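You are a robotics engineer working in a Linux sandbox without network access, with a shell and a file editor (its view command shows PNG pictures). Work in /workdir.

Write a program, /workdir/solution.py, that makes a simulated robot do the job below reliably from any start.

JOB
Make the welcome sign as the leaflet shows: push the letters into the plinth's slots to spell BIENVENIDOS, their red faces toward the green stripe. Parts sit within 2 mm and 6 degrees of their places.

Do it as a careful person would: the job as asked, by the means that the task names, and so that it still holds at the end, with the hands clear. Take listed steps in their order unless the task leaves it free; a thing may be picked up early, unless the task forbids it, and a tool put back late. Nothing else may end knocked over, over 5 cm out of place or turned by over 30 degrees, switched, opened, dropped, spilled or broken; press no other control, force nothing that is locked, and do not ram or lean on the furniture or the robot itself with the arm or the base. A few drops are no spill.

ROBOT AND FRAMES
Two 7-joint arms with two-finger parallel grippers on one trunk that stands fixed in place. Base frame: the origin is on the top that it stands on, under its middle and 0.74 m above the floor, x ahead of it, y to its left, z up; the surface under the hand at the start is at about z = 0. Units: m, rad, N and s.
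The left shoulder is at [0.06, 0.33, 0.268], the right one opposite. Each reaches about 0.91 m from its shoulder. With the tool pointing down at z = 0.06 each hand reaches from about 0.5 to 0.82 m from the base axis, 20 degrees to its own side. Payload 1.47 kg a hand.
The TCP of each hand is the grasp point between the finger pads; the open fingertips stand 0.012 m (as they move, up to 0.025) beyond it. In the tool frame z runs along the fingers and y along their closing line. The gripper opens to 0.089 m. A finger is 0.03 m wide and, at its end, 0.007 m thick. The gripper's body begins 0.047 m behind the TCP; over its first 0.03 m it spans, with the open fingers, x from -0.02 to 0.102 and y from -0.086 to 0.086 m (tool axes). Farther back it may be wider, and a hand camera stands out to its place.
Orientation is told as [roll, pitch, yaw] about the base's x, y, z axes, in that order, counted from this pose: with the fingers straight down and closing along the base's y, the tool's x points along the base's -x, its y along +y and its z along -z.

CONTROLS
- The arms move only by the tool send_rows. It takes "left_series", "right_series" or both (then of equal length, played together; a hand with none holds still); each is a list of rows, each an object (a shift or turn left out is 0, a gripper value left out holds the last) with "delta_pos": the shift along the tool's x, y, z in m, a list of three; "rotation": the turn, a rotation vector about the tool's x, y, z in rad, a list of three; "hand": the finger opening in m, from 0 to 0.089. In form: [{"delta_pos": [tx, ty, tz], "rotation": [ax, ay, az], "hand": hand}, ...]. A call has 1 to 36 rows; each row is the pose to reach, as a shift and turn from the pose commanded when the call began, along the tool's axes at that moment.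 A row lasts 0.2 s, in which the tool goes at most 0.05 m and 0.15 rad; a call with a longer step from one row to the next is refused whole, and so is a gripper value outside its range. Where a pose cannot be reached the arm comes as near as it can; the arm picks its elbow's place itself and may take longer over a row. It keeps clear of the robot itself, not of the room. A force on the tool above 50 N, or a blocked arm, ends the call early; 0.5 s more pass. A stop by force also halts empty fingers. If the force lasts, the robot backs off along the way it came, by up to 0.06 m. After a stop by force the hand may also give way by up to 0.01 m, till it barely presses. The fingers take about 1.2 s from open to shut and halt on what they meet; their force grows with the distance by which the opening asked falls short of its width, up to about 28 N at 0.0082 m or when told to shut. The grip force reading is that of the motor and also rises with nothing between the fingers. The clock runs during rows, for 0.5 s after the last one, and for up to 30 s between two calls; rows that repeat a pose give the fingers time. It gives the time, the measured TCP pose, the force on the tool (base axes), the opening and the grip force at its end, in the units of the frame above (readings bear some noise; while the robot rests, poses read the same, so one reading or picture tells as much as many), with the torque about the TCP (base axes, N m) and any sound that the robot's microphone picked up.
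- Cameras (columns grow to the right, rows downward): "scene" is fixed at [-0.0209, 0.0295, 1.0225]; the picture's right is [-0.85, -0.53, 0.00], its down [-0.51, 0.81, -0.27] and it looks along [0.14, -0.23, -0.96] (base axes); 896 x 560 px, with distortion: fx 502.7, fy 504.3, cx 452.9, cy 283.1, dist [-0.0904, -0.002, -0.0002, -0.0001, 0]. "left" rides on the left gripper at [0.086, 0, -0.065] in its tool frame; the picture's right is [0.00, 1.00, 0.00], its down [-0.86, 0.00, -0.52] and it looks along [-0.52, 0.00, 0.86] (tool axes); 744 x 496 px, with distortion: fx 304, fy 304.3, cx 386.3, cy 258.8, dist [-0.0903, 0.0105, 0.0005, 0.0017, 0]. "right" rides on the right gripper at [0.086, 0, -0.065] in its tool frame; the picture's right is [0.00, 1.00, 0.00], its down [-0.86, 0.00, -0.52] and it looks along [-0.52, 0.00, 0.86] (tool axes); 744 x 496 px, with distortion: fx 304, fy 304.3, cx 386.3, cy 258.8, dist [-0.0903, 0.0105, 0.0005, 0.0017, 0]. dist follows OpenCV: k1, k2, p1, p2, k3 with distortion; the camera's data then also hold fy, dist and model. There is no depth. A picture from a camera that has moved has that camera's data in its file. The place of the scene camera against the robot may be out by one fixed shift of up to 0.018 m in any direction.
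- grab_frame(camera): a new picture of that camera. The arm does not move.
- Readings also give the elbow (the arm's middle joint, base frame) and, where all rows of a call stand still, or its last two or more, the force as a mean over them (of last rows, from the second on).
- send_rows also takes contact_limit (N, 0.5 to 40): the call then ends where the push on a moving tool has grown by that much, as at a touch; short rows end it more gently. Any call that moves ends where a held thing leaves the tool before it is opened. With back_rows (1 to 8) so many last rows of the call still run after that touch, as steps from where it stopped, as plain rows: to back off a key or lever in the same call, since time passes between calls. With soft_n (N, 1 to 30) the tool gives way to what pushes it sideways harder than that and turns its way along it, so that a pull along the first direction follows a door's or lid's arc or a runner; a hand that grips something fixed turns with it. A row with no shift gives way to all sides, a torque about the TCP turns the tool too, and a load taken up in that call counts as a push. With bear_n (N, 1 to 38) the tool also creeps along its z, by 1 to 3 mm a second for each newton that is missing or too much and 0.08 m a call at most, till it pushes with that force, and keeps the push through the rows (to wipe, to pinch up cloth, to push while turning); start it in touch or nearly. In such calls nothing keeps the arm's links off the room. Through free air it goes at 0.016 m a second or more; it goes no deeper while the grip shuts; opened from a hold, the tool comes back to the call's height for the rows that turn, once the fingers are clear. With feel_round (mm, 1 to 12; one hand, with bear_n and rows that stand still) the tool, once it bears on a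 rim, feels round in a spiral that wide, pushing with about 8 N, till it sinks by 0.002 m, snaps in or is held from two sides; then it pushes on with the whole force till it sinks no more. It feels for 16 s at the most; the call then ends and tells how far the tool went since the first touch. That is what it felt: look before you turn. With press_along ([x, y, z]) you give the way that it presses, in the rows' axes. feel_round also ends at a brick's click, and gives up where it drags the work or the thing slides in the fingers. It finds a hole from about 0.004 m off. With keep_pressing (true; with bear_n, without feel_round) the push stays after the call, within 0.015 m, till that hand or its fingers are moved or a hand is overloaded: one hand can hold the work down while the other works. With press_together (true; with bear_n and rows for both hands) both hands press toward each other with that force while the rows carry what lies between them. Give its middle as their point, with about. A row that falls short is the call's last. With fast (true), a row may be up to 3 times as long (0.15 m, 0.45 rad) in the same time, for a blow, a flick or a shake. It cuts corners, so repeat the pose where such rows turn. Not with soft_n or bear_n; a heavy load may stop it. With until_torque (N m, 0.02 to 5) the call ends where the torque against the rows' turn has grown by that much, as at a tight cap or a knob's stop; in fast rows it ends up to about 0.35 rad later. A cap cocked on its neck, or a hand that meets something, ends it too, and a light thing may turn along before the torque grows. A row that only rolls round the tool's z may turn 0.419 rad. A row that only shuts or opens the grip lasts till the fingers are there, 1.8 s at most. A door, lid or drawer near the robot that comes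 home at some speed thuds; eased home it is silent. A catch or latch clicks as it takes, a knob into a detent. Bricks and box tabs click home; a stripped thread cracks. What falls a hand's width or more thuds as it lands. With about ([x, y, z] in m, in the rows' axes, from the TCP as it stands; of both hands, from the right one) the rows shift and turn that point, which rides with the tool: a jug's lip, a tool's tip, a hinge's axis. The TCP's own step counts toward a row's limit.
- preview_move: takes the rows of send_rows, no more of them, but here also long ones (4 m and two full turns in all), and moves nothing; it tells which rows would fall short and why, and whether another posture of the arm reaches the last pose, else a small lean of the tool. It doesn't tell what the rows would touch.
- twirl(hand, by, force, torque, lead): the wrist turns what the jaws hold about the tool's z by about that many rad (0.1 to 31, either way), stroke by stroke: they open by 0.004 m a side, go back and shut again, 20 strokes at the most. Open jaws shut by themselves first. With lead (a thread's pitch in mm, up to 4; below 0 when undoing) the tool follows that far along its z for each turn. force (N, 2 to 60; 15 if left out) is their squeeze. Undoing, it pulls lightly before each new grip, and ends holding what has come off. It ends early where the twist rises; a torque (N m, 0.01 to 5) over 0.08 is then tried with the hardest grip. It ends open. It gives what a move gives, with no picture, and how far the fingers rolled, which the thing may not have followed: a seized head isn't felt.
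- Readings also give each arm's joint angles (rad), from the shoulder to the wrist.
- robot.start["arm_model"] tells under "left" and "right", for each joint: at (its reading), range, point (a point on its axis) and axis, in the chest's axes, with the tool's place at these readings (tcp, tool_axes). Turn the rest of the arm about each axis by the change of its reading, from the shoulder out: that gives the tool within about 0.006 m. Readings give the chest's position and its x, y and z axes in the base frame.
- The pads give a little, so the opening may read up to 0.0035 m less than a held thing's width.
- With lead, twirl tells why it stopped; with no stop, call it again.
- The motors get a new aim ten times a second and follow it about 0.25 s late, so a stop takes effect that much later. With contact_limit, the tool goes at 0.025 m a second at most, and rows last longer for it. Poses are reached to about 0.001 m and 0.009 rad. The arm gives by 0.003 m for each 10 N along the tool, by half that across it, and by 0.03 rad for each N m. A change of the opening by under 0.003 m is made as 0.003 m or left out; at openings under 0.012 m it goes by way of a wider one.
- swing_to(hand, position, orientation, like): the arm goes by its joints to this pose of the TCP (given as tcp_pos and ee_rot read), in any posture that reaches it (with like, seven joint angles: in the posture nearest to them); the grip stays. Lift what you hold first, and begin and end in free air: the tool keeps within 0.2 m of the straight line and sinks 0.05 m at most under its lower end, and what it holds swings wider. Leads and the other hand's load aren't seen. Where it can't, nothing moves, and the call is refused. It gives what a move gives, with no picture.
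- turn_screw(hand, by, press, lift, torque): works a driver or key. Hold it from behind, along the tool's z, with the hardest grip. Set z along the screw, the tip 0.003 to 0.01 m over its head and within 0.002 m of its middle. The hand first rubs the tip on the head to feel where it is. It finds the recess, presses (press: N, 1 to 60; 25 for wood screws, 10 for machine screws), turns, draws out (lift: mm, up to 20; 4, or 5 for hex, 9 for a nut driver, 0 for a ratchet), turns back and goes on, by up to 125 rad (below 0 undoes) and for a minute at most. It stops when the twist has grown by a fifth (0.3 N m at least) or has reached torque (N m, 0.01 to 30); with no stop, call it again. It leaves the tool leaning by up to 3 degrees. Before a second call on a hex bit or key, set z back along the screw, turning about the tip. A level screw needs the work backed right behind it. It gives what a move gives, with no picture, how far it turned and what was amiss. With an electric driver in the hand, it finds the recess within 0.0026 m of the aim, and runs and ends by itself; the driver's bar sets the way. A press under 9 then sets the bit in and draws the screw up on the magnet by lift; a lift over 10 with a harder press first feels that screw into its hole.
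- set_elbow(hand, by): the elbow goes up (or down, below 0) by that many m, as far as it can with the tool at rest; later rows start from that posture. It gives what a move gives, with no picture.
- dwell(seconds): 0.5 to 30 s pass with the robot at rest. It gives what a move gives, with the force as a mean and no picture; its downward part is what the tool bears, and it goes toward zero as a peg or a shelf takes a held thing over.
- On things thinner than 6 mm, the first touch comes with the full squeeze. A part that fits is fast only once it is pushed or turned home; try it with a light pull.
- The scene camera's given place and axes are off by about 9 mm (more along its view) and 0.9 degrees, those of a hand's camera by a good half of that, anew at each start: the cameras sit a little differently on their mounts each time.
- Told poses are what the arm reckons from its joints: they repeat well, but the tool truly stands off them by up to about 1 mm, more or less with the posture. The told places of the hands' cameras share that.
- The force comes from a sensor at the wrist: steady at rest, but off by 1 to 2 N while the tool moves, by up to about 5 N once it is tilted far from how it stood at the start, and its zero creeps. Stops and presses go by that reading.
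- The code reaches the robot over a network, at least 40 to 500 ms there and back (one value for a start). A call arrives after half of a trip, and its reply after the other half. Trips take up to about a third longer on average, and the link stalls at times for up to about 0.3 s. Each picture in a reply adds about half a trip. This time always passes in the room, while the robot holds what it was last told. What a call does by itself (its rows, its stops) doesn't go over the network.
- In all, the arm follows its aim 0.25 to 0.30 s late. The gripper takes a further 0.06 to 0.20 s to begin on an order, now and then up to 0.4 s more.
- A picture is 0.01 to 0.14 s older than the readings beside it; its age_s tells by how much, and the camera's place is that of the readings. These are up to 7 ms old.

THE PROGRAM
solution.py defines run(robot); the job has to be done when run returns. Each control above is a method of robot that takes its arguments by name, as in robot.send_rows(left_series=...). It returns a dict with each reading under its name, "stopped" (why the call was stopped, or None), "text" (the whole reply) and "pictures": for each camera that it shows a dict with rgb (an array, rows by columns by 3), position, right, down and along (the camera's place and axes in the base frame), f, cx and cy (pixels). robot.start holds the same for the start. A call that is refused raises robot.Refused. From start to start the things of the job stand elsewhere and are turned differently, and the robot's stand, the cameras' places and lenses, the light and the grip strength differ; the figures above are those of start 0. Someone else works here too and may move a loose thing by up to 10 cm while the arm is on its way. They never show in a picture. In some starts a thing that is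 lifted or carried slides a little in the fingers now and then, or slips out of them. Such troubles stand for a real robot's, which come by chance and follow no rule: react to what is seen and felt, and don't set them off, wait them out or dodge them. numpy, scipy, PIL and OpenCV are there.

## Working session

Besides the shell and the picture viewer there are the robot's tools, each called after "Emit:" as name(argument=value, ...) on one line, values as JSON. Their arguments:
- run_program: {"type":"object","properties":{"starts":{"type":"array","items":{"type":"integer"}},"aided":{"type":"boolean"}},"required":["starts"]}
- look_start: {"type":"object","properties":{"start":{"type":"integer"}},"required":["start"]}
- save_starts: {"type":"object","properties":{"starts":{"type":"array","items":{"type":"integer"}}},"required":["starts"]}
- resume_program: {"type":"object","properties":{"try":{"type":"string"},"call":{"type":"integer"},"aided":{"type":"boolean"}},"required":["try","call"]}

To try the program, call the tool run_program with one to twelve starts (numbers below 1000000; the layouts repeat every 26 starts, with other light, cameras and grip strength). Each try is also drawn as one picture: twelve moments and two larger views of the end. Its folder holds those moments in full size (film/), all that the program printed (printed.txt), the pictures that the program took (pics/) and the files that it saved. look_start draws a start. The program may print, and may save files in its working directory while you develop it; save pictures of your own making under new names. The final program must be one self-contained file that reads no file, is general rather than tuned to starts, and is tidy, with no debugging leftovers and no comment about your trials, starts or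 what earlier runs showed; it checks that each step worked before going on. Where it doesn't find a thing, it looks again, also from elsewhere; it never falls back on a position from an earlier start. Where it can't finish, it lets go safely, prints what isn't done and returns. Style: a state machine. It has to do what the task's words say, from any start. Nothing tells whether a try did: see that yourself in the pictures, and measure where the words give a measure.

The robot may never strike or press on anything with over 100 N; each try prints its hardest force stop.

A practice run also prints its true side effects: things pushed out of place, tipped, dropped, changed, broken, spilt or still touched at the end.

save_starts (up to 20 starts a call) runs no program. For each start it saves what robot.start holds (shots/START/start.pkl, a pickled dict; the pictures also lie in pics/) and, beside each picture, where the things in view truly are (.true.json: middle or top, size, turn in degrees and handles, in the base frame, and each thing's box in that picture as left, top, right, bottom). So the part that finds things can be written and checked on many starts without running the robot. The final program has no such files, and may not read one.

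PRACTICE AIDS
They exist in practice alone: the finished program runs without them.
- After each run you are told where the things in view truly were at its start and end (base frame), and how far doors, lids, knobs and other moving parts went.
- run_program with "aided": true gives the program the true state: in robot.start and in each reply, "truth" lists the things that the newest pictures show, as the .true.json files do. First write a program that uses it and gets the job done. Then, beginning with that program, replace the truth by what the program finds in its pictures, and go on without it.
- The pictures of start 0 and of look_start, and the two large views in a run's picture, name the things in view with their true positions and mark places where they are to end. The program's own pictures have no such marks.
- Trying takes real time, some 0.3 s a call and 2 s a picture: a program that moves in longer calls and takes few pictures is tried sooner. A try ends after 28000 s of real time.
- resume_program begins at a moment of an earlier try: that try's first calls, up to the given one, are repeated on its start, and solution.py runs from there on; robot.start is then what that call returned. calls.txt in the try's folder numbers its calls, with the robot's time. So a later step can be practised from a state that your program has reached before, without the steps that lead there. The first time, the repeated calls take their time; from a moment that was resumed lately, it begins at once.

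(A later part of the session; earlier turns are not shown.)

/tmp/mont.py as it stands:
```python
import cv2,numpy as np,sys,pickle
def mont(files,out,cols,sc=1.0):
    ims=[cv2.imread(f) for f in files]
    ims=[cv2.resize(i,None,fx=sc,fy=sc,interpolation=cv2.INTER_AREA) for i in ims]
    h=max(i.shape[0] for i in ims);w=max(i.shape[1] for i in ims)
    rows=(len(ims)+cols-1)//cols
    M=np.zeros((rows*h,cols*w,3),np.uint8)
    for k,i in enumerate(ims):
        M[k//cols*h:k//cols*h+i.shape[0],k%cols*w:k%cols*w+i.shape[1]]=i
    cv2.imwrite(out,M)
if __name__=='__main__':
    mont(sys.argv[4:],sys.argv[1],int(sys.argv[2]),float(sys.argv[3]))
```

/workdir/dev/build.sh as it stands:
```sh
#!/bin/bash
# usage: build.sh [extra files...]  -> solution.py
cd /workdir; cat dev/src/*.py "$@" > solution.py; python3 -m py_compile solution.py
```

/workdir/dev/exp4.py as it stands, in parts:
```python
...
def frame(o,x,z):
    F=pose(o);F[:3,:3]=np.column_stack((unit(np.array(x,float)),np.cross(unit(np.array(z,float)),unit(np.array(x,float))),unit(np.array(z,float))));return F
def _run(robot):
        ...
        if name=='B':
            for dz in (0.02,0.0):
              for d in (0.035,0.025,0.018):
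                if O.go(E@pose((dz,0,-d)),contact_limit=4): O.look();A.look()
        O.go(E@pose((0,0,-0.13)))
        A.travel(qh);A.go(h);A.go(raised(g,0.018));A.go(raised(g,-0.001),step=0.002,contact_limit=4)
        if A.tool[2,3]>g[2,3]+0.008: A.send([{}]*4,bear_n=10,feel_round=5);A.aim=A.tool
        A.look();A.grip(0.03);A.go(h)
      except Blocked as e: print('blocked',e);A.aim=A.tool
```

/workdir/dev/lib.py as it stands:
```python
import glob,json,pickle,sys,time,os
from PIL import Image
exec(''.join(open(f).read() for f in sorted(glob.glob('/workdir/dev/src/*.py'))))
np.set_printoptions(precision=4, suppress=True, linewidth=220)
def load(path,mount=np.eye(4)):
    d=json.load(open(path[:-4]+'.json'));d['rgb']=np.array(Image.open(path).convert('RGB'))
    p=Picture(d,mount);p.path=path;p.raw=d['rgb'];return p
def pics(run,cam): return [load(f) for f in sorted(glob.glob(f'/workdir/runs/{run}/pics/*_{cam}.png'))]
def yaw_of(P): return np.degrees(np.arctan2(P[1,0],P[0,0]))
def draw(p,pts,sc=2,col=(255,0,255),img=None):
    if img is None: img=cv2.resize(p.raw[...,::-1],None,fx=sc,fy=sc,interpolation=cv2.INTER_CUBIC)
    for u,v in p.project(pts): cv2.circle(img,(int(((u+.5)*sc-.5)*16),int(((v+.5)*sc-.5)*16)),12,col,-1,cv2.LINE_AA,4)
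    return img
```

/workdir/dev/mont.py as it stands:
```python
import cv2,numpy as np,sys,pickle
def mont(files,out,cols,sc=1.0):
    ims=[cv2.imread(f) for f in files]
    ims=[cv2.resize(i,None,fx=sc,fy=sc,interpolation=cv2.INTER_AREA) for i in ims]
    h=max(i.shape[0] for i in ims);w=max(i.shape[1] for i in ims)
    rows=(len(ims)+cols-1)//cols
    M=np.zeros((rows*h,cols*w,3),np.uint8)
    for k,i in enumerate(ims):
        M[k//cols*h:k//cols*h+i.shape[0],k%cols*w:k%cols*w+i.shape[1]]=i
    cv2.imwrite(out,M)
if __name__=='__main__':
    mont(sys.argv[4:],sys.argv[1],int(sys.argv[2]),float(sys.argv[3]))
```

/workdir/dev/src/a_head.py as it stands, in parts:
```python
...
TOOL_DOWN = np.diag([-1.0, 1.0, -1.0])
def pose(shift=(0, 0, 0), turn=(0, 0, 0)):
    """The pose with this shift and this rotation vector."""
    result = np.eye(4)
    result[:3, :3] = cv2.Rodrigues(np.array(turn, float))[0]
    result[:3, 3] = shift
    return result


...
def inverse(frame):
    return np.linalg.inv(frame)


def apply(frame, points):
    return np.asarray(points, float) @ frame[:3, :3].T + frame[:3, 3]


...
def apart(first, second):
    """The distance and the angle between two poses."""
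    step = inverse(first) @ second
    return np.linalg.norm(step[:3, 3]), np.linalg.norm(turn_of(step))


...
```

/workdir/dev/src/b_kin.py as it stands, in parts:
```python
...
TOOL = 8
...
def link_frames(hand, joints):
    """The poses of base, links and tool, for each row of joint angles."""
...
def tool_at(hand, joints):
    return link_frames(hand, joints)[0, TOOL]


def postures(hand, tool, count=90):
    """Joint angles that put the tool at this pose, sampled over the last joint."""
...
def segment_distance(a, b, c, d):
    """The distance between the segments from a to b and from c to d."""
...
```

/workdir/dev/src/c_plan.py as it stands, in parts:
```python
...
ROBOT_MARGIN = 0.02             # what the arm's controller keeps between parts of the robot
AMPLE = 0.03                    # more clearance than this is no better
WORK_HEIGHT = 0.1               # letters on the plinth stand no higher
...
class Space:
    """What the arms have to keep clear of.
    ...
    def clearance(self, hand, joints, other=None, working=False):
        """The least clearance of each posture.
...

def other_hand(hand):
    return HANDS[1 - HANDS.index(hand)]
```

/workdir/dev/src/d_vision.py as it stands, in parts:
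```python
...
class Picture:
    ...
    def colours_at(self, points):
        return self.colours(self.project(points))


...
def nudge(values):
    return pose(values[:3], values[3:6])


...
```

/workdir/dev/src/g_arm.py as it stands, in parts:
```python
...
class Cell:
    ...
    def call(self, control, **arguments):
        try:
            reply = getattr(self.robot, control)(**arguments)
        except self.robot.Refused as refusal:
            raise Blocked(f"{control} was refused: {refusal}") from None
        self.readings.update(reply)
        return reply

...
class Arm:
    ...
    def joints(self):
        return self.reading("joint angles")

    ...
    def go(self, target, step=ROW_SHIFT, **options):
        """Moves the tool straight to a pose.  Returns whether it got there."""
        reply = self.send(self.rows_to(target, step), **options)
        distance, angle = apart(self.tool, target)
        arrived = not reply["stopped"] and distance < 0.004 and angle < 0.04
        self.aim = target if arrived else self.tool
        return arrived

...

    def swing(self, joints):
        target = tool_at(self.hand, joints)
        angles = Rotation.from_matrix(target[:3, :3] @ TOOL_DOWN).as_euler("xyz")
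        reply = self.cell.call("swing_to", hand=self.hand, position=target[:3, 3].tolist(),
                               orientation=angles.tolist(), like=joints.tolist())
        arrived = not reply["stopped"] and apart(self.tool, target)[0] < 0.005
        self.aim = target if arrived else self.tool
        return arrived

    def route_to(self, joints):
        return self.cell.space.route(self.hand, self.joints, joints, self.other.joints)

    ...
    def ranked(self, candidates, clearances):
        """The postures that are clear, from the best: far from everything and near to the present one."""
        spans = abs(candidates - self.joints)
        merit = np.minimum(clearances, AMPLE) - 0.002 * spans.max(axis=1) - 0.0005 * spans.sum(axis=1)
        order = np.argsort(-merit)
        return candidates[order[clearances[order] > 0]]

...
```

```bash
cd /workdir; sed -n '18,64p' runs/012_start0/printed.txt | grep -v "send_\|pic" | cut -c1-200; cat > /tmp/t9.py <<'EOF'
exec(open('/workdir/dev/lib.py').read())
log=pickle.load(open('runs/012_start0/log.pkl','rb'))
sp=Space();sp.easel_foot=0.35
prev=None
for e in log:
    if 'refused' in e:
        h=e['args']['hand'];q0=prev['joints'][h];q1=np.array(e['args']['like']);o=prev['joints'][other_hand(h)]
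        q=q0+np.linspace(0,1,11)[:,None]*(q1-q0)
        print(h,q0.round(2),q1.round(2),np.round(e['args']['position'],3),(sp.clearance(h,q,o)*1000).round())
        T=link_frames(h,q)[:,TOOL];print('   z',T[:,2,3].round(3),'x',T[:,0,3].round(2))
    else:
        if e['control']=='swing_to' and prev: 
            d=abs(e['joints'][e['args']['hand']]-e['args']['like']).max()
            if d>0.12: print('dev',e['n'],d.round(2),np.round(e['args']['like'],2),e['joints'][e['args']['hand']].round(2))
        prev=e
EOF
python3 /tmp/t9.py
```

```text
   #17 25.6 swing r [366.0 -374.4 257.0] [35.3 19.4 -120.6] F[-2.1, -1.1, -0.6] g29.6 q[-1.1,-0.8,0.4,2.7,-2.2,-0.8,1.0]  
   #18 27.7 swing r [271.9 -74.0 220.0] [0.0 -0.4 0.0] F[-0.2, -0.1, -0.4] g29.6 q[-1.0,-0.5,1.5,2.0,-2.7,-1.2,0.3]  
   #20 30.2 swing r [242.2 -74.3 199.6] [-0.1 0.0 89.9] F[-0.2, -0.2, 0.1] g29.6 q[-0.8,-0.4,1.5,2.1,-2.7,-1.1,-1.1]  
   #22 32.9 swing r [222.3 -74.7 220.2] [-0.2 0.0 180.0] F[-0.5, -0.4, 0.0] g29.6 q[-0.5,-0.3,1.3,2.1,-2.8,-1.1,-2.5]  
mount [ 0.0072 -0.0018 -0.0096 -0.0027  0.0034 -0.0003] [ 0.2456 -0.1809  0.0378]
   #24 34.1 swing l [279.9 199.9 299.6] [0.1 -0.1 0.0] F[0.3, 0.4, 0.0] g29.6 q[-0.7,-1.2,0.7,2.4,0.6,1.8,2.9]  
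B
   #26 37.8 swing r [259.0 -354.4 229.5] [7.8 -9.4 18.4] F[-0.4, -0.5, 0.0] g29.6 q[-0.6,-0.5,0.1,2.5,-2.9,-1.1,-0.9]  
   #27 40.6 swing r [362.5 -564.9 299.3] [53.4 -9.2 -140.1] F[-2.2, 0.1, 0.1] g29.6 q[-0.3,-0.9,-0.3,2.8,-1.2,0.6,-0.4]  
   #28 42.0 swing r [300.1 -452.4 216.4] [14.8 19.1 -177.5] F[-1.2, -0.4, -1.0] g29.6 q[0.2,-1.3,-0.5,3.0,-0.8,1.2,0.2]  
   #29 44.2 swing r [174.5 -520.0 190.3] [0.0 0.0 89.8] F[-0.1, -0.4, 0.0] g29.6 q[0.0,-1.4,-0.8,2.8,-0.8,1.6,1.4]  
   #36 54.8 swing r [354.1 -205.3 205.4] [24.2 13.2 -109.9] F[-1.2, -0.9, -0.6] g8.8 q[0.9,-0.9,-0.5,2.9,-0.8,0.8,-0.1]  
   !! swing_to was refused: it found no way there; nothing moved
blocked swing_to was refused: it found no way there; nothing moved
   #38 55.7 swing l [279.6 200.0 299.8] [-0.1 -0.1 0.0] F[0.5, 0.1, 0.0] g29.6 q[-0.7,-1.2,0.7,2.4,0.6,1.8,2.9]  
I
   #40 59.5 swing r [366.1 -447.5 238.2] [-23.1 31.7 157.6] F[-1.7, -0.8, -0.4] g29.6 q[-0.3,-0.9,-0.3,2.9,0.4,0.7,-0.6]  
   #41 62.7 swing r [249.0 -409.8 196.2] [-11.0 14.6 113.2] F[-0.5, -0.5, -0.5] g29.6 q[1.0,-1.0,-0.6,2.8,2.3,-1.2,-1.1]  
   #42 63.8 swing r [174.5 -460.1 190.0] [-0.1 -0.1 90.2] F[0.3, -0.3, -0.3] g29.6 q[0.8,-1.1,-0.8,2.7,2.4,-1.4,-1.1]  
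   #49 73.7 swing r [363.5 -365.4 249.2] [-18.5 45.9 147.2] F[-1.6, -1.4, -0.4] g8.8 q[0.9,-0.9,-0.3,2.9,1.9,-0.9,-1.3]  
   !! swing_to was refused: it found no way there; nothing moved
blocked swing_to was refused: it found no way there; nothing moved
   #51 74.6 swing l [279.6 200.1 299.8] [-0.1 -0.1 0.0] F[0.3, 0.5, 0.1] g29.6 q[-0.7,-1.2,0.7,2.4,0.6,1.8,2.9]  
E
   #53 78.0 swing r [235.0 -520.2 190.0] [0.1 -0.2 89.9] F[0.3, 0.1, 0.3] g29.9 q[0.9,-0.9,-1.1,2.4,2.3,-1.3,-1.4]  
right [ 0.92 -0.94 -0.45  2.92 -0.81  0.81 -0.13] [ 1.66 -0.46 -1.02  2.48 -2.85 -0.55  0.2 ] [ 0.25  -0.057  0.195] [29. 34. 40. 45. 50. 56. 61. 66. 71. 48. 24.]
   z [0.205 0.233 0.259 0.28  0.293 0.296 0.29  0.274 0.25  0.223 0.195] x [0.35 0.38 0.4  0.4  0.39 0.37 0.35 0.31 0.29 0.26 0.25]
right [ 0.91 -0.95 -0.32  2.9   1.92 -0.86 -1.35] [ 1.11 -0.86 -0.35  2.89  0.5   0.55 -2.71] [ 0.26  -0.036  0.256] [31. 31. 31. 31. 32. 32. 32. 32. 32. 33. 33.]
   z [0.249 0.268 0.287 0.304 0.317 0.323 0.323 0.315 0.301 0.281 0.256] x [0.36 0.4  0.42 0.43 0.43 0.41 0.39 0.36 0.33 0.29 0.26]
right [ 0.54 -0.55  0.4   2.82  2.02 -0.13 -2.38] [ 1.11 -0.86 -0.35  2.89  0.5   0.55 -2.71] [ 0.26  -0.036  0.256] [35. 39. 39. 38. 37. 36. 36. 35. 34. 34. 33.]
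   z [0.204 0.221 0.237 0.25  0.261 0.268 0.272 0.273 0.27  0.264 0.256] x [0.37 0.37 0.37 0.36 0.35 0.34 0.33 0.31 0.29 0.28 0.26]
right [-0.25 -0.89 -0.45  2.95  1.84 -0.6  -2.01] [-0.29 -0.76 -0.39  2.88  0.52  0.72 -2.5 ] [ 0.366 -0.446  0.208] [25. 26. 27. 28. 28. 29. 30. 31. 32. 33. 34.]
   z [0.197 0.216 0.234 0.248 0.259 0.264 0.262 0.255 0.243 0.227 0.208] x [0.19 0.23 0.26 0.3  0.33 0.36 0.37 0.39 0.39 0.38 0.37]
right [-0.25 -0.89 -0.45  2.95  1.84 -0.6  -2.01] [-0.42 -0.69 -0.36  2.87  0.7   0.58 -2.29] [ 0.366 -0.512  0.209] [25. 26. 27. 28. 29. 30. 31. 32. 33. 34. 35.]
   z [0.197 0.213 0.227 0.239 0.248 0.252 0.252 0.247 0.238 0.225 0.209] x [0.19 0.22 0.25 0.28 0.3  0.33 0.35 0.36 0.37 0.37 0.37]
right [-0.25 -0.89 -0.45  2.95  1.84 -0.6  -2.01] [-0.16 -0.9   0.06  2.96  0.67  0.58 -2.55] [ 0.398 -0.327  0.232] [25. 25. 25. 25. 25. 25. 24. 24. 24. 24. 24.]
   z [0.197 0.222 0.246 0.267 0.282 0.291 0.292 0.286 0.273 0.255 0.232] x [0.19 0.23 0.28 0.32 0.36 0.39 0.41 0.42 0.42 0.41 0.4 ]
right [-0.25 -0.89 -0.45  2.95  1.84 -0.6  -2.01] [-0.31 -0.92 -0.03  2.88  0.48  0.86 -1.76] [ 0.366 -0.367  0.237] [25. 26. 27. 28. 29. 29. 30. 31. 32. 33. 34.]
   z [0.197 0.227 0.256 0.281 0.299 0.309 0.309 0.299 0.283 0.261 0.237] x [0.19 0.24 0.28 0.32 0.36 0.39 0.41 0.41 0.41 0.39 0.37]
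right [-0.25 -0.89 -0.45  2.95  1.84 -0.6  -2.01] [-0.48 -0.7   0.15  2.69  0.27  0.99 -2.53] [ 0.366 -0.403  0.224] [25. 28. 31. 34. 37. 40. 43. 35. 31. 37. 55.]
   z [0.197 0.236 0.272 0.301 0.318 0.322 0.314 0.296 0.272 0.246 0.224] x [0.19 0.24 0.29 0.34 0.38 0.41 0.43 0.43 0.42 0.4  0.37]
```

```bash
cd /workdir; cat > /tmp/t9.py <<'EOF'
exec(open('/workdir/dev/lib.py').read())
rows=[]
for f in sorted(glob.glob('runs/*/log.pkl')):
  try: log=pickle.load(open(f,'rb'))
  except Exception: continue
  prev=None
  for e in log:
    if not isinstance(e,dict) or 'control' not in e: break
    if e['control']=='swing_to' and prev and 'joints' in prev:
        h=e['args']['hand'];q0=prev['joints'][h];q1=np.array(e['args']['like'])
        s=np.linspace(0,1,31);q=q0+s[:,None]*(q1-q0);T=link_frames(h,q)[:,TOOL]
        tilt=np.degrees(np.arccos(np.clip(-T[:,2,2],-1,1)));g=T[:,2,:3]
        dg=np.degrees(np.arccos(np.clip(g@g[0],-1,1)));dg1=np.degrees(np.arccos(np.clip(g@g[-1],-1,1)))
        tips=T[:,:3,3];stray=segment_distance(tips,tips+1e-6,tips[:1],tips[-1:]+1e-6).max()
        held=0.003<prev['reply'][h+'_finger_gap']<0.012
        dt=e['reply']['clock']-prev['reply'].get('clock',0) if 'reply' in e and 'clock' in prev['reply'] else 0
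        rows.append((held,'refused' in e,f[5:16],tilt[0].round(),tilt.max().round(),tilt[-1].round(),dg.max().round(),np.minimum(dg,dg1).max().round(),stray.round(3),q0[5].round(1),q1[5].round(1),abs(q1-q0).max().round(1),round(dt,1)))
    if 'reply' in e and e['control']!='grab_frame' and e['control']!='preview_move': prev=e
for r in sorted(rows,key=lambda r:(r[0],r[1],r[4])):
    if r[0] or r[1] or r[9]*r[10]<0: print(*r)
EOF
python3 /tmp/t9.py
```

```text
False False 008_start30 43.0 43.0 19.0 32.0 16.0 0.037 -0.2 0.8 0.9 1.9
False False 012_start0/ 50.0 58.0 39.0 19.0 13.0 0.073 0.1 -0.8 1.1 2.1
False False 011_start20 44.0 65.0 0.0 44.0 34.0 0.118 -0.9 1.3 2.2 4.0
False False 008_start44 20.0 66.0 55.0 50.0 28.0 0.126 -0.9 0.6 1.8 3.2
False False 008_start9/ 0.0 67.0 51.0 67.0 24.0 0.133 -1.3 0.3 1.6 3.0
False False 011_start20 36.0 67.0 38.0 37.0 37.0 0.137 0.9 -1.2 2.1 3.5
False False 012_start0/ 12.0 67.0 54.0 55.0 41.0 0.156 -1.1 0.6 1.7 2.8
False False 012_start0/ 38.0 70.0 18.0 32.0 32.0 0.129 0.7 -1.3 2.0 3.2
False False 008_start9/ 56.0 77.0 0.0 89.0 73.0 0.134 -0.8 1.1 2.2 3.4
False False 008_start30 27.0 81.0 81.0 61.0 32.0 0.072 1.0 -0.8 1.8 2.8
False False 008_start44 27.0 81.0 81.0 60.0 31.0 0.071 1.0 -0.8 1.8 2.9
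False False 008_start44 81.0 81.0 20.0 65.0 32.0 0.049 0.3 -0.9 1.1 2.2
False False 008_start9/ 28.0 81.0 81.0 60.0 32.0 0.07 1.0 -0.8 1.8 2.9
False False 010_start9/ 61.0 82.0 75.0 40.0 24.0 0.074 0.1 -0.9 1.1 2.2
False False 008_start9/ 82.0 84.0 0.0 102.0 72.0 0.144 0.2 -1.3 1.7 2.7
False False 008_start30 0.0 88.0 88.0 88.0 65.0 0.116 1.1 -0.4 1.5 3.5
False False 011_start20 71.0 94.0 68.0 45.0 31.0 0.13 0.4 -1.1 2.1 3.1
False False 008_start44 72.0 96.0 0.0 72.0 68.0 0.151 0.8 -1.1 1.9 3.8
True False 012_start0/ 0.0 1.0 1.0 1.0 1.0 0.001 -1.3 -1.4 0.4 1.7
True False 012_start0/ 0.0 1.0 1.0 0.0 0.0 0.002 -1.1 -1.2 0.5 1.9
True False 011_start20 0.0 10.0 0.0 10.0 10.0 0.156 1.8 1.0 1.3 2.7
True False 010_start9/ 0.0 14.0 14.0 14.0 9.0 0.157 -1.2 -1.4 2.6 4.0
True False 010_start9/ 14.0 14.0 0.0 14.0 7.0 0.003 -1.4 -1.3 0.3 1.2
True False 010_start9/ 19.0 19.0 0.0 19.0 9.0 0.008 -1.1 -1.0 0.3 1.2
True False 012_start0/ 0.0 27.0 27.0 27.0 17.0 0.077 1.6 0.8 1.5 2.9
True False 010_start9/ 28.0 28.0 0.0 28.0 14.0 0.024 -1.3 -1.1 0.4 1.4
True False 010_start9/ 0.0 28.0 19.0 28.0 21.0 0.133 -1.1 -1.1 1.9 3.7
True False 010_start9/ 0.0 29.0 28.0 29.0 15.0 0.076 -1.1 -1.3 1.4 2.8
True False 011_start20 0.0 29.0 29.0 29.0 14.0 0.019 -1.4 -1.2 0.5 1.7
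True False 010_start9/ 0.0 35.0 35.0 35.0 18.0 0.079 -1.0 -1.2 1.2 2.5
True False 010_start9/ 35.0 35.0 0.0 35.0 19.0 0.047 -1.3 -1.0 1.2 2.4
True False 012_start0/ 0.0 45.0 45.0 45.0 24.0 0.037 -1.2 -0.6 1.0 1.9
True False 012_start0/ 0.0 49.0 49.0 48.0 25.0 0.037 -1.4 -0.9 0.5 2.0
True False 012_start0/ 1.0 52.0 48.0 52.0 38.0 0.153 -1.4 -0.1 1.3 3.2
True False 011_start20 29.0 58.0 58.0 74.0 36.0 0.07 -1.2 -1.4 0.7 1.4
True True 012_start0/ 48.0 54.0 45.0 34.0 19.0 0.057 -0.1 0.5 1.5 0
True True 012_start0/ 45.0 58.0 43.0 24.0 19.0 0.084 -0.6 0.6 1.2 0
True True 012_start0/ 45.0 59.0 39.0 33.0 25.0 0.111 -0.6 0.7 1.3 0
True True 012_start0/ 27.0 60.0 38.0 36.0 27.0 0.15 0.8 -0.5 2.0 0
True True 012_start0/ 45.0 62.0 38.0 50.0 36.0 0.13 -0.6 0.6 1.2 0
True True 012_start0/ 45.0 63.0 12.0 46.0 42.0 0.163 -0.6 1.0 1.6 0
True True 012_start0/ 45.0 64.0 31.0 22.0 22.0 0.145 -0.6 0.9 1.5 0
True True 012_start0/ 49.0 66.0 45.0 72.0 46.0 0.133 -0.9 0.5 1.4 0
```

```bash
cd /workdir; python3 - <<'EOF'
s=open('dev/src/g_arm.py').read()
a=s.index("    def swing(self");b=s.index("    def route_to")
s=s[:a]+'''    def swing(self, joints, splits=2):
        """Swings to a posture; in halves, and at last by rows, where the controller finds no way."""
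        target = tool_at(self.hand, joints)
        angles = Rotation.from_matrix(target[:3, :3] @ TOOL_DOWN).as_euler("xyz")
        try:
            reply = self.cell.call("swing_to", hand=self.hand, position=target[:3, 3].tolist(),
                                   orientation=angles.tolist(), like=joints.tolist())
        except Blocked:
            if not splits:
                return self.go(target)
            return self.swing((self.joints + joints) / 2, splits - 1) and self.swing(joints, splits - 1)
        arrived = not reply["stopped"] and apart(self.tool, target)[0] < 0.005
        self.aim = target if arrived else self.tool
        return arrived

'''+s[b:]
s=s.replace('''        spans = abs(candidates - self.joints)
        merit = np.minimum(clearances, AMPLE) - 0.002 * spans.max(axis=1) - 0.0005 * spans.sum(axis=1)
''','''        merit = np.minimum(clearances, AMPLE) - detour(candidates, self.joints)
''')
open('dev/src/g_arm.py','w').write(s)
s=open('dev/src/c_plan.py').read()
s=s.replace("AMPLE = 0.03  ","AMPLE = 0.022 ").replace('''def other_hand''','''def detour(first, second):
    """How much clearance it is worth to be spared the way between two postures."""
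    spans = abs(first - second)
    wrist_flips = first[..., 5] * second[..., 5] < 0
    return 0.002 * spans.max(axis=-1) + 0.0006 * spans.sum(axis=-1) + 0.006 * wrist_flips


def other_hand''')
open('dev/src/c_plan.py','w').write(s)
s=open('dev/exp4.py').read()
s=s.replace("print('blocked',e);A.aim=A.tool","print('blocked',e);return")
open('dev/exp4.py','w').write(s)
EOF
dev/build.sh dev/devlog.py dev/exp4.py
```

```text
(no output)
```

Emit:
run_program(starts=[0], aided=true)

```text
start 0: the program ran to its end; ended at 352 s after 267 calls; force stops 0; side effects: none; picture: runs/013_start0/film.png
truly, at the start (base frame, m): sign plinth middle [0.244, -0.181, 0.019], turned -106.0 degrees; red letter b middle [0.175, -0.52, 0.043], turned -90.0 degrees; red letter i middle [0.175, 0.21, 0.043], turned -90.0 degrees; red letter e middle [0.235, 0.15, 0.043], turned -90.0 degrees; red letter n middle [0.115, -0.46, 0.043], turned -90.0 degrees; red letter v middle [0.115, 0.21, 0.043], turned -90.0 degrees; red letter e middle [0.235, -0.52, 0.043], turned -90.0 degrees; red letter n middle [0.175, 0.15, 0.043], turned -90.0 degrees; red letter i middle [0.175, -0.46, 0.043], turned -90.0 degrees; red letter d middle [0.115, -0.52, 0.043], turned -90.0 degrees; red letter o middle [0.235, 0.21, 0.043], turned -90.0 degrees; red letter s middle [0.115, 0.15, 0.043], turned -90.0 degrees; leaflet middle [0.504, -0.119, 0.133], turned -97.0 degrees
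truly, at the end (base frame, m): sign plinth middle [0.244, -0.181, 0.019], turned -106.0 degrees; red letter i middle [0.175, 0.21, 0.043], turned -90.0 degrees; red letter e middle [0.235, 0.15, 0.043], turned -90.0 degrees; red letter v middle [0.115, 0.209, 0.043], turned -90.0 degrees; red letter n middle [0.176, 0.15, 0.043], turned -90.0 degrees; red letter d middle [0.115, -0.521, 0.043], turned -90.0 degrees; red letter o middle [0.235, 0.21, 0.043], turned -90.0 degrees; red letter s middle [0.116, 0.15, 0.043], turned -90.0 degrees; leaflet middle [0.504, -0.119, 0.133], turned -97.0 degrees; orange key middle [0.113, 0.455, 0.031], turned -90.0 degrees; orange key middle [0.157, 0.455, 0.031], turned -90.0 degrees
d_ l [234.0 209.7 190.3] [-0.4 0.0 90.0] F[0.4, 0.1, -0.1] g30.4   
   #241 319.7 swing r [292.1 -233.9 217.0] [-3.2 2.9 47.3] F[-0.3, -0.5, -0.1] g60.3 q[-0.7,-1.3,0.8,2.6,0.7,1.6,2.0]  
   #242 321.5 swing r [279.8 -200.4 300.1] [0.1 0.0 0.1] F[0.1, -0.5, -0.3] g60.3 q[-0.7,-1.2,0.7,2.4,0.6,1.8,2.9]  
S
   #243 322.3 send_ l [234.0 209.7 190.3] [-0.4 -0.1 90.1] F[0.3, -0.1, 0.2] g30.4   
   #244 323.6 swing l [114.7 150.6 189.9] [-0.3 0.1 89.9] F[0.3, -0.1, 0.2] g30.4 q[2.5,-0.7,-0.8,2.6,2.6,-1.2,-2.6]  
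   #245 325.0 send_ l [115.3 150.1 99.8] [0.0 0.1 89.9] F[0.4, 0.1, 0.0] g30.4   
   #246 326.8 send_ l [115.2 150.1 70.0] [-0.1 0.1 89.9] F[0.3, 0.0, 0.0] g30.4  cont=8 
   #247 328.4 send_ l [115.2 150.1 70.0] [-0.1 0.2 89.9] F[0.2, 0.0, -0.2] g8.8   
   #248 330.0 send_ l [114.8 150.2 90.2] [0.0 0.2 90.0] F[0.2, 0.3, 0.0] g8.8   
   #249 331.4 send_ l [114.6 150.2 190.3] [0.0 0.1 89.9] F[0.1, 0.0, -0.2] g8.8   
   #250 pic left ('s', [0.115, 0.15, 0.164], 0, [0.127, 0.2])
   #251 333.3 swing l [260.2 35.6 256.3] [44.9 -0.2 179.8] F[-0.1, 0.0, 0.1] g8.8 q[2.0,-0.8,-0.9,2.4,2.8,-0.6,-2.0]  
   #252 pic left ('s', [0.261, 0.017, 0.237], 45, [0.208, 0.266])
   #253 334.2 send_ r [280.0 -200.2 299.8] [0.1 0.0 0.2] F[0.2, -0.4, -0.4] g60.3   
   #254 336.1 swing r [329.4 -305.4 211.7] [0.8 1.4 21.6] F[-0.2, 0.1, -0.3] g60.3 q[-0.8,-0.9,0.7,2.6,0.6,1.4,2.3]  
   #255 337.8 swing r [260.0 -51.5 351.9] [-0.2 -44.7 90.2] F[0.5, -1.9, 0.4] g60.3 q[-0.5,-1.2,0.5,2.6,1.3,1.8,1.5]  
   #256 339.0 send_ r [260.1 -6.4 312.5] [0.1 -44.9 90.0] F[0.1, -1.1, 0.5] g60.3   
   #257 pic right
   #258 340.2 send_ r [260.0 -24.3 266.6] [0.0 -45.1 90.1] F[0.2, -1.1, 0.8] g60.3   
   #259 pic right ('s', [0.261, 0.017, 0.237], 45, [0.208, 0.266])
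   #260 341.5 send_ r [259.9 -80.4 324.0] [-0.1 -45.1 90.0] F[-0.2, -1.2, 1.0] g60.3   
   #261 343.2 swing l [114.2 150.6 190.4] [-0.2 0.0 89.9] F[0.3, 0.1, 0.2] g8.8 q[2.5,-0.7,-0.8,2.6,2.6,-1.2,-2.6]  
   #262 344.0 send_ l [115.2 149.8 190.4] [-0.1 0.1 89.9] F[0.2, -0.2, 0.0] g8.8   
   #263 345.4 send_ l [115.3 150.1 87.7] [-0.1 0.1 89.9] F[0.4, 0.1, 0.0] g8.8   
   #264 348.4 send_ l [115.0 149.9 69.8] [-0.1 0.0 89.9] F[0.4, 0.1, 0.6] g8.8  cont=4 the force on the tool changed by as much as was asked
   #265 pic left ('s', [0.116, 0.15, 0.043], 0, [0.007, 0.08])
   #266 349.9 send_ l [115.0 149.8 69.8] [-0.1 0.0 89.9] F[0.4, -0.1, 0.3] g29.6   
   #267 351.6 send_ l [115.1 150.8 190.5] [-0.1 0.1 89.9] F[0.5, -0.2, -0.5] g29.6
```

```bash
cd /workdir; sed -n '30,75p' runs/013_start0/printed.txt | cut -c1-230; grep -n "refus\|!!\|cont=4\|feel" runs/013_start0/printed.txt | cut -c1-160 | tail -n +7; cat >> dev/lib.py <<'EOF'
def runlog(run):
    log=pickle.load(open(f'/workdir/runs/{run}/log.pkl','rb'))
    fs=sorted(glob.glob(f'/workdir/runs/{run}/pics/*.png'),key=lambda f:int(os.path.basename(f).split('_')[0]));fs=[f for f in fs if '/000_' not in f]
    g=[e for e in log if e['control']=='grab_frame']
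    assert len(g)==len(fs),(len(g),len(fs))
    for e,f in zip(g,fs): e['file']=f;e['cam']=e['args']['camera']
    return log
def pic_of(e,mount=None): return load(e['file'],(e['mounts'].get(e['cam'],np.eye(4)) if mount is None else mount))
EOF
cat > /tmp/t10.py <<'EOF'
exec(open('/workdir/dev/lib.py').read())
from mont import mont
log=runlog('013_start0')
fs=[e['file'] for e in log if 'file' in e][7:19]
print([ (e['n'],e['cam']) for e in log if 'file' in e][7:19])
mont(fs,'dev/m1.png',3,0.7)
EOF
PYTHONPATH=dev python3 /tmp/t10.py
```

```text
   #27 40.3 swing r [174.9 -519.5 189.7] [-0.1 -0.1 90.0] F[-0.6, 0.4, 0.4] g29.6 q[0.0,-1.4,-0.8,2.8,-0.8,1.6,1.4]  
   #28 41.7 send_ r [174.9 -519.4 100.0] [-0.1 0.0 90.0] F[0.1, -0.4, 0.1] g29.6   
   #29 43.6 send_ r [175.1 -519.4 70.1] [-0.1 0.0 90.0] F[-0.1, -0.4, 0.2] g29.6  cont=8 
   #30 45.0 send_ r [175.1 -519.4 70.1] [-0.1 0.1 90.0] F[-0.1, -0.1, 0.0] g8.8   
   #31 46.6 send_ r [174.9 -520.1 90.5] [-0.1 0.1 90.0] F[-0.4, -0.4, 0.1] g8.8   
   #32 48.0 send_ r [175.0 -519.6 190.6] [0.0 0.1 90.1] F[0.0, -0.2, -0.2] g8.8   
   #33 pic right ('b', [0.175, -0.52, 0.163], 0, [0.127, 0.2])
   #34 52.0 swing r [341.8 -133.1 201.2] [7.0 1.0 -43.2] F[-0.2, -0.8, -0.1] g8.8 q[1.9,-1.1,-1.0,2.5,-1.0,1.4,-1.0]  
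   #35 53.5 swing r [259.6 -36.5 256.5] [44.9 0.0 -0.1] F[0.4, -1.1, 0.2] g8.8 q[1.9,-1.6,-1.1,2.8,-1.1,1.0,-1.6]  
   #36 pic right ('b', [0.26, -0.018, 0.237], 45, [0.208, 0.267])
   #37 55.1 send_ l [280.1 200.0 300.0] [0.0 0.0 -0.1] F[0.1, 0.0, 0.1] g59.5   
   #38 57.8 swing l [260.1 52.1 351.7] [0.3 -44.8 -90.3] F[-0.2, 0.0, 0.2] g59.5 q[-0.5,-1.2,0.5,2.6,1.3,1.8,1.5]  
   #39 59.0 send_ l [259.9 6.4 312.7] [0.1 -44.7 -90.1] F[0.4, 0.0, 0.4] g59.5   
   #40 pic left
   #41 60.2 send_ l [260.0 24.2 266.6] [0.1 -44.9 -90.2] F[0.0, -0.1, 0.4] g59.5   
   #42 pic left ('b', [0.26, -0.018, 0.237], 45, [0.208, 0.266])
   #43 62.0 send_ l [260.1 27.9 241.8] [0.0 -44.9 -90.0] F[0.2, -0.1, 0.6] g59.5  cont=4 
   #44 pic left
   #45 pic right ('b', [0.26, -0.018, 0.237], 45, [0.208, 0.266])
   #46 63.3 send_ l [260.0 20.6 234.9] [0.0 -44.9 -90.1] F[-0.2, 0.3, 0.4] g59.5  cont=4 
   #47 pic left
   #48 pic right ('b', [0.26, -0.018, 0.237], 45, [0.208, 0.266])
   #49 64.5 send_ l [260.0 16.2 229.7] [0.0 -44.9 -90.0] F[0.0, -0.3, 0.2] g59.5  cont=4 
   #50 pic left
   #51 pic right ('b', [0.26, -0.018, 0.237], 45, [0.208, 0.266])
   #52 66.4 send_ l [260.1 13.7 255.6] [0.1 -44.9 -90.1] F[-0.3, 0.1, 0.4] g59.5  cont=4 
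   #53 pic left ('b', [0.26, -0.018, 0.237], 45, [0.208, 0.266])
   #54 pic right ('b', [0.26, -0.018, 0.237], 45, [0.208, 0.266])
   #55 67.7 send_ l [260.2 6.6 249.1] [0.0 -44.9 -90.0] F[0.1, 0.0, 0.1] g59.5  cont=4 
   #56 pic left ('b', [0.26, -0.018, 0.237], 45, [0.208, 0.266])
   #57 pic right ('b', [0.26, -0.018, 0.237], 45, [0.208, 0.266])
   #58 68.9 send_ l [259.4 1.1 243.8] [0.0 -44.9 -90.1] F[0.0, 0.2, 0.1] g59.5  cont=4 
   #59 pic left ('b', [0.26, -0.018, 0.237], 45, [0.208, 0.266])
   #60 pic right ('b', [0.26, -0.018, 0.237], 45, [0.208, 0.266])
   #61 70.6 send_ l [259.7 81.5 322.7] [0.1 -45.0 -90.0] F[0.1, 0.1, 0.6] g59.5   
   #62 74.9 swing r [174.9 -520.1 190.3] [0.0 0.2 89.9] F[-0.1, -0.1, -0.3] g8.8 q[0.0,-1.4,-0.8,2.8,-0.8,1.6,1.4]  
   #63 75.7 send_ r [175.2 -520.2 190.4] [0.0 0.2 90.0] F[-0.1, 0.2, -0.5] g8.8   
   #64 77.1 send_ r [174.7 -519.7 87.9] [0.0 0.2 90.0] F[0.0, -0.4, -0.3] g8.8   
   #65 79.7 send_ r [174.9 -520.0 70.0] [0.0 0.2 90.0] F[-0.4, 0.1, 3.3] g8.8  cont=4 
   #66 pic right ('b', [0.175, -0.521, 0.043], 0, [0.007, 0.08])
   #67 81.3 send_ r [174.9 -520.1 69.0] [0.0 0.2 90.0] F[0.0, -0.1, 0.5] g29.6   
   #68 83.0 send_ r [175.2 -520.1 190.3] [0.0 0.3 90.0] F[-0.5, -1.0, -0.1] g29.6   
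   #69 85.0 swing l [251.5 56.0 207.0] [0.0 0.0 -70.4] F[-0.1, 0.1, 0.5] g59.5 q[-0.4,-1.1,1.0,2.4,0.9,1.5,2.1]  
   #70 86.7 swing l [279.7 200.7 299.9] [0.0 -0.1 0.2] F[0.1, 0.0, 0.1] g59.5 q[-0.7,-1.2,0.7,2.4,0.6,1.8,2.9]  
I
   #71 87.5 send_ r [175.3 -520.1 189.9] [0.0 0.2 90.0] F[-0.6, -0.7, -0.2] g29.6   
68:   #65 79.7 send_ r [174.9 -520.0 70.0] [0.0 0.2 90.0] F[-0.4, 0.1, 3.3] g8.8  cont=4 
94:   !! swing_to was refused: it found no way there; nothing moved
99:   #95 122.0 send_ r [174.8 -459.7 69.9] [0.2 0.1 90.1] F[-0.2, -0.4, 0.3] g8.8  cont=4 the force on the tool changed by as much as was asked
128:   #123 163.0 send_ r [235.1 -520.1 70.1] [-0.1 -0.2 90.1] F[-0.2, 0.2, 0.4] g8.8  cont=4 the force on the tool changed by as much as was asked
156:   #150 201.2 send_ r [115.3 -520.3 69.9] [0.1 0.0 90.0] F[0.1, 0.8, 2.9] g8.8  cont=4 
185:   #178 241.6 send_ l [175.3 149.6 70.2] [-0.3 -0.1 90.0] F[0.4, 0.1, 0.4] g8.8  cont=4 the force on the tool changed by as much as was asked
194:   !! swing_to was refused: it found no way there; nothing moved
196:   !! swing_to was refused: it found no way there; nothing moved
198:   !! swing_to was refused: it found no way there; nothing moved
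218:   #210 281.0 send_ l [114.9 209.7 69.6] [0.1 -0.1 90.1] F[0.2, -0.6, 2.1] g9.1  cont=4 
246:   #237 314.8 send_ l [234.8 210.3 70.0] [0.3 0.0 90.1] F[0.3, 0.2, 0.6] g8.8  cont=4 the force on the tool changed by as much as was asked
274:   #264 348.4 send_ l [115.0 149.9 69.8] [-0.1 0.0 89.9] F[0.4, 0.1, 0.6] g8.8  cont=4 the force on the tool changed by as much as was askedTraceback (most recent call last):
  File "/tmp/t10.py", line 1, in <module>
    exec(open('/workdir/dev/lib.py').read())
    ~~~~^^^^^^^^^^^^^^^^^^^^^^^^^^^^^^^^^^^^
  File "<string>", line 3, in <module>
  File "<string>", line 7, in <module>
ModuleNotFoundError: No module named 'cv2'
```

View /workdir/dev/m1.png

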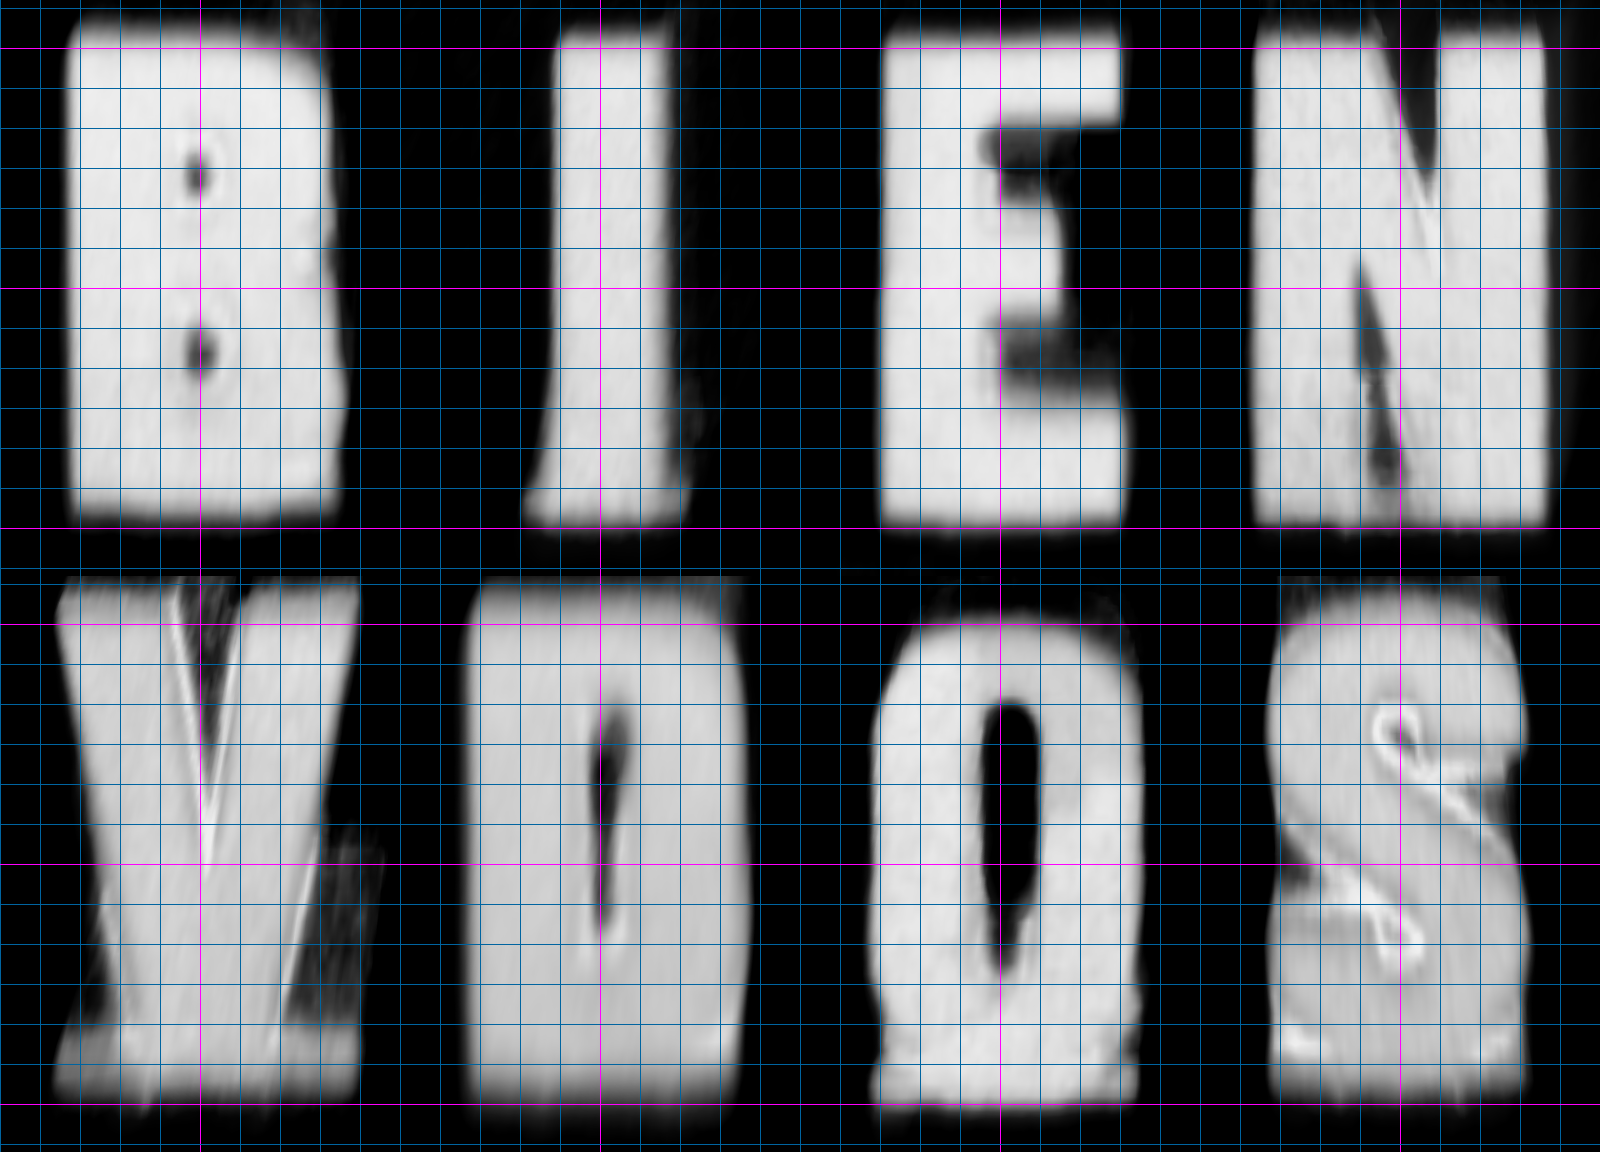

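```bash
cd /workdir; echo "sys.path.append('/workdir/dev');from mont import mont" >> dev/lib.py; sed -i 's/^from mont import mont//; s/\[7:19\]/[8:20]/g' /tmp/t10.py; python3 /tmp/t10.py
```

```text
[(36, 'right'), (40, 'left'), (42, 'left'), (44, 'left'), (45, 'right'), (47, 'left'), (48, 'right'), (50, 'left'), (51, 'right'), (53, 'left'), (54, 'right'), (56, 'left')]
```

View /workdir/dev/m1.png

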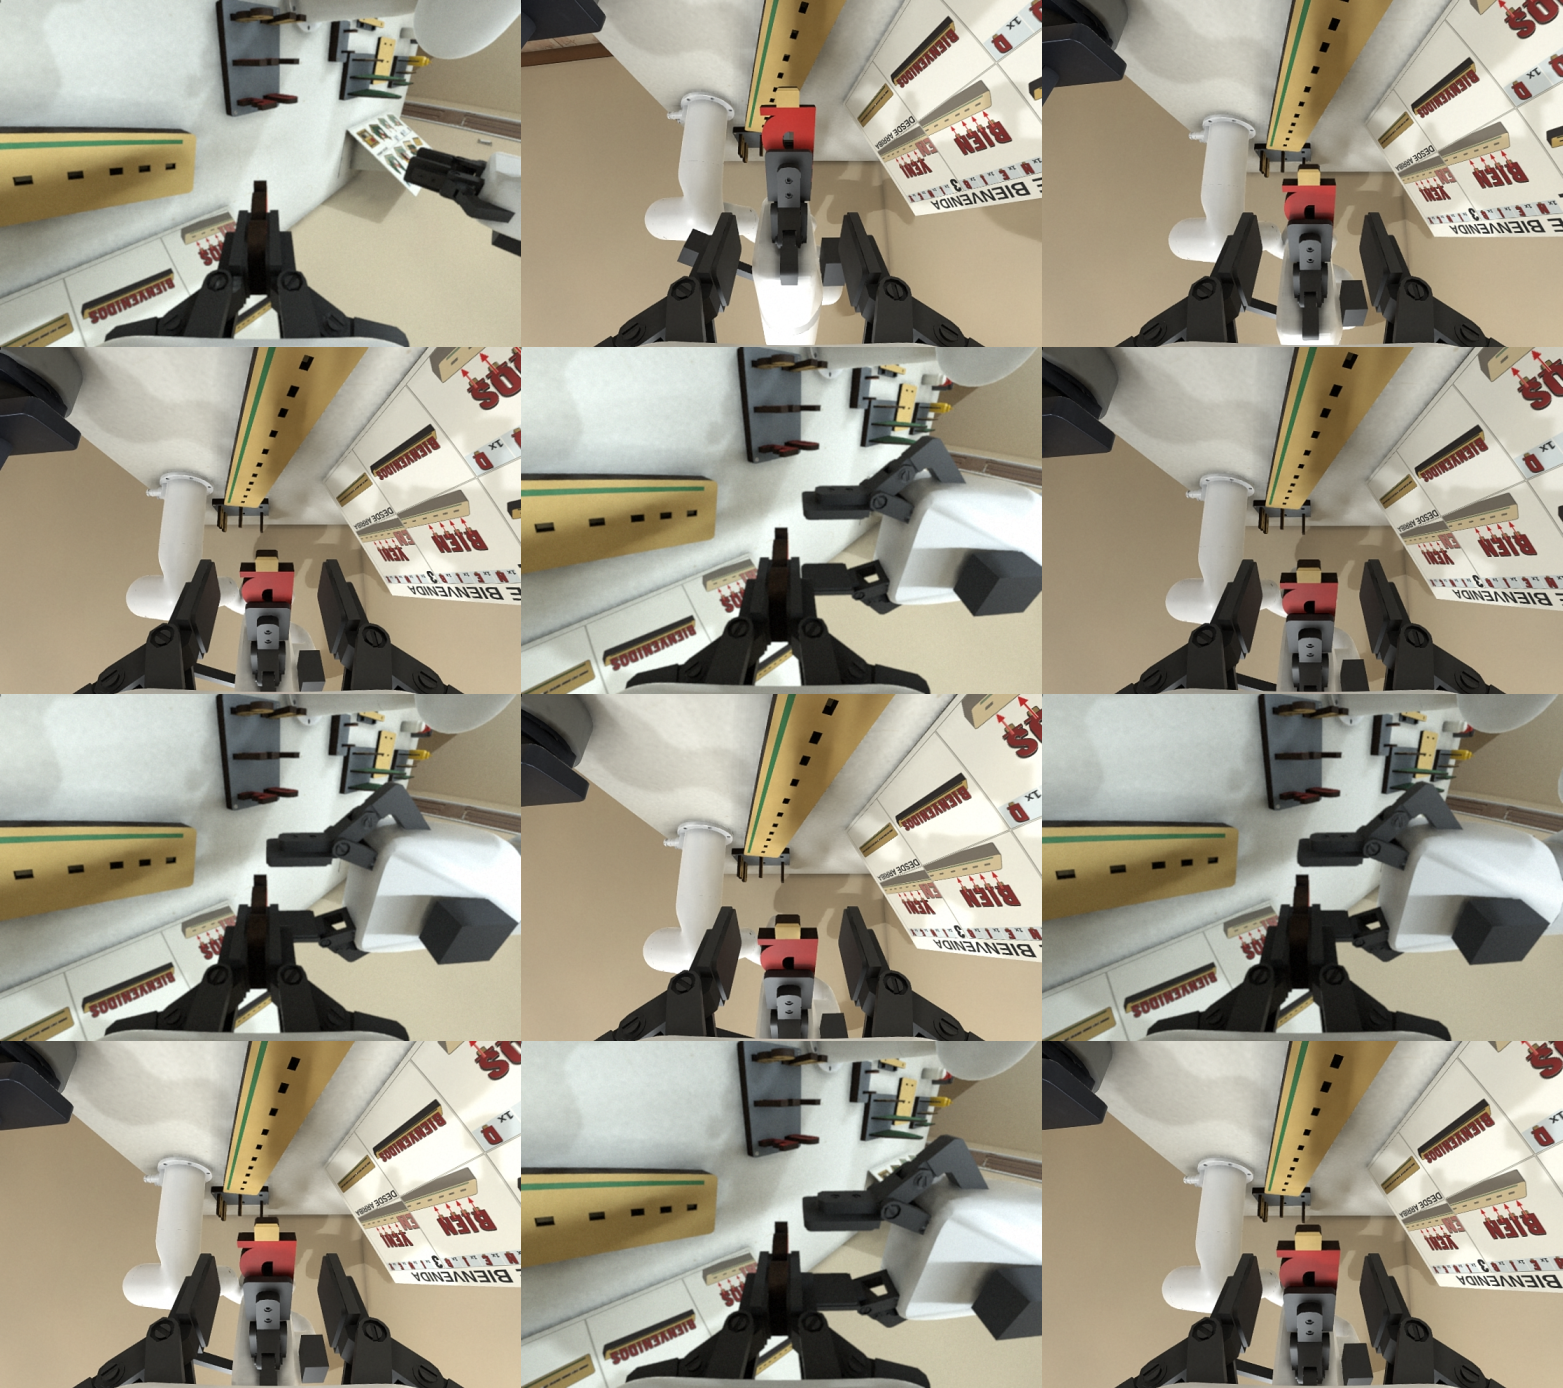

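```bash
cd /workdir; cat > /tmp/t11.py <<'EOF'
exec(open('/workdir/dev/lib.py').read())
log=runlog('013_start0')
GR=pose((0,0,0.051))@np.diag([1,-1,-1,1.])
X,Z=np.meshgrid(np.arange(-0.025,0.025,1/8000),np.arange(0.04,-0.02,-1/8000))
def grid(i,ztop):
    for g in range(-25,26,5): cv2.line(i,((g+25)*8,0),((g+25)*8,999),(255,0,255) if g==0 else (160,100,0),1)
    for g in range(-20,70,5): cv2.line(i,(0,(ztop-g)*8),(999,(ztop-g)*8),(255,0,255) if g%30==0 else (160,100,0),1)
    return i
ims=[]
for e in log:
    if 'file' not in e: continue
    h=e['cam'];T=e['tools'][h]
    if abs(T[2,3]-0.3126)<0.002:
        p=pic_of(e);F=e['tools'][other_hand(h)]@inverse(GR)
        side=np.sign(apply(inverse(F),p.frame[:3,3])[1])
        i=np.clip(p.colours_at(apply(F,np.stack((X,X*0+side*0.0045,Z),-1)))**0.7*230,0,255).astype(np.uint8)[...,::-1].copy()
        ims.append(grid(i,40))
cv2.imwrite('dev/m1.png',np.vstack((np.hstack(ims[:4]),np.hstack(ims[4:]))))
cal=pickle.load(open('/tmp/cal.pkl','rb'))
racks={'right':{'B':(.175,-.52),'E':(.235,-.52),'I':(.175,-.46),'D':(.115,-.52)},'left':{'V':(.115,.21),'N':(.175,.15),'O':(.235,.21),'S':(.115,.15)}}
X,Z=np.meshgrid(np.arange(-0.025,0.025,1/8000),np.arange(0.065,0.005,-1/8000));ims=[]
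for cam in ('right','left'):
  for n,(x,y) in racks[cam].items():
    run='008_start30';ps=pics(run,cam);M,P,v=cal[run,cam];k=3
    p=ps[k];p.mount=M@nudge(v[10+6*(k-1):]);F=pose((x,y,0.019),(0,0,-np.pi/2))
    ims.append(grid(np.clip(p.colours_at(apply(F,np.stack((X,X*0-0.0045,Z),-1)))**0.7*300,0,255).astype(np.uint8)[...,::-1].copy(),65))
cv2.imwrite('dev/m2.png',np.vstack((np.hstack(ims[:4]),np.hstack(ims[4:]))))
EOF
python3 /tmp/t11.py
```

```text
(no output)
```

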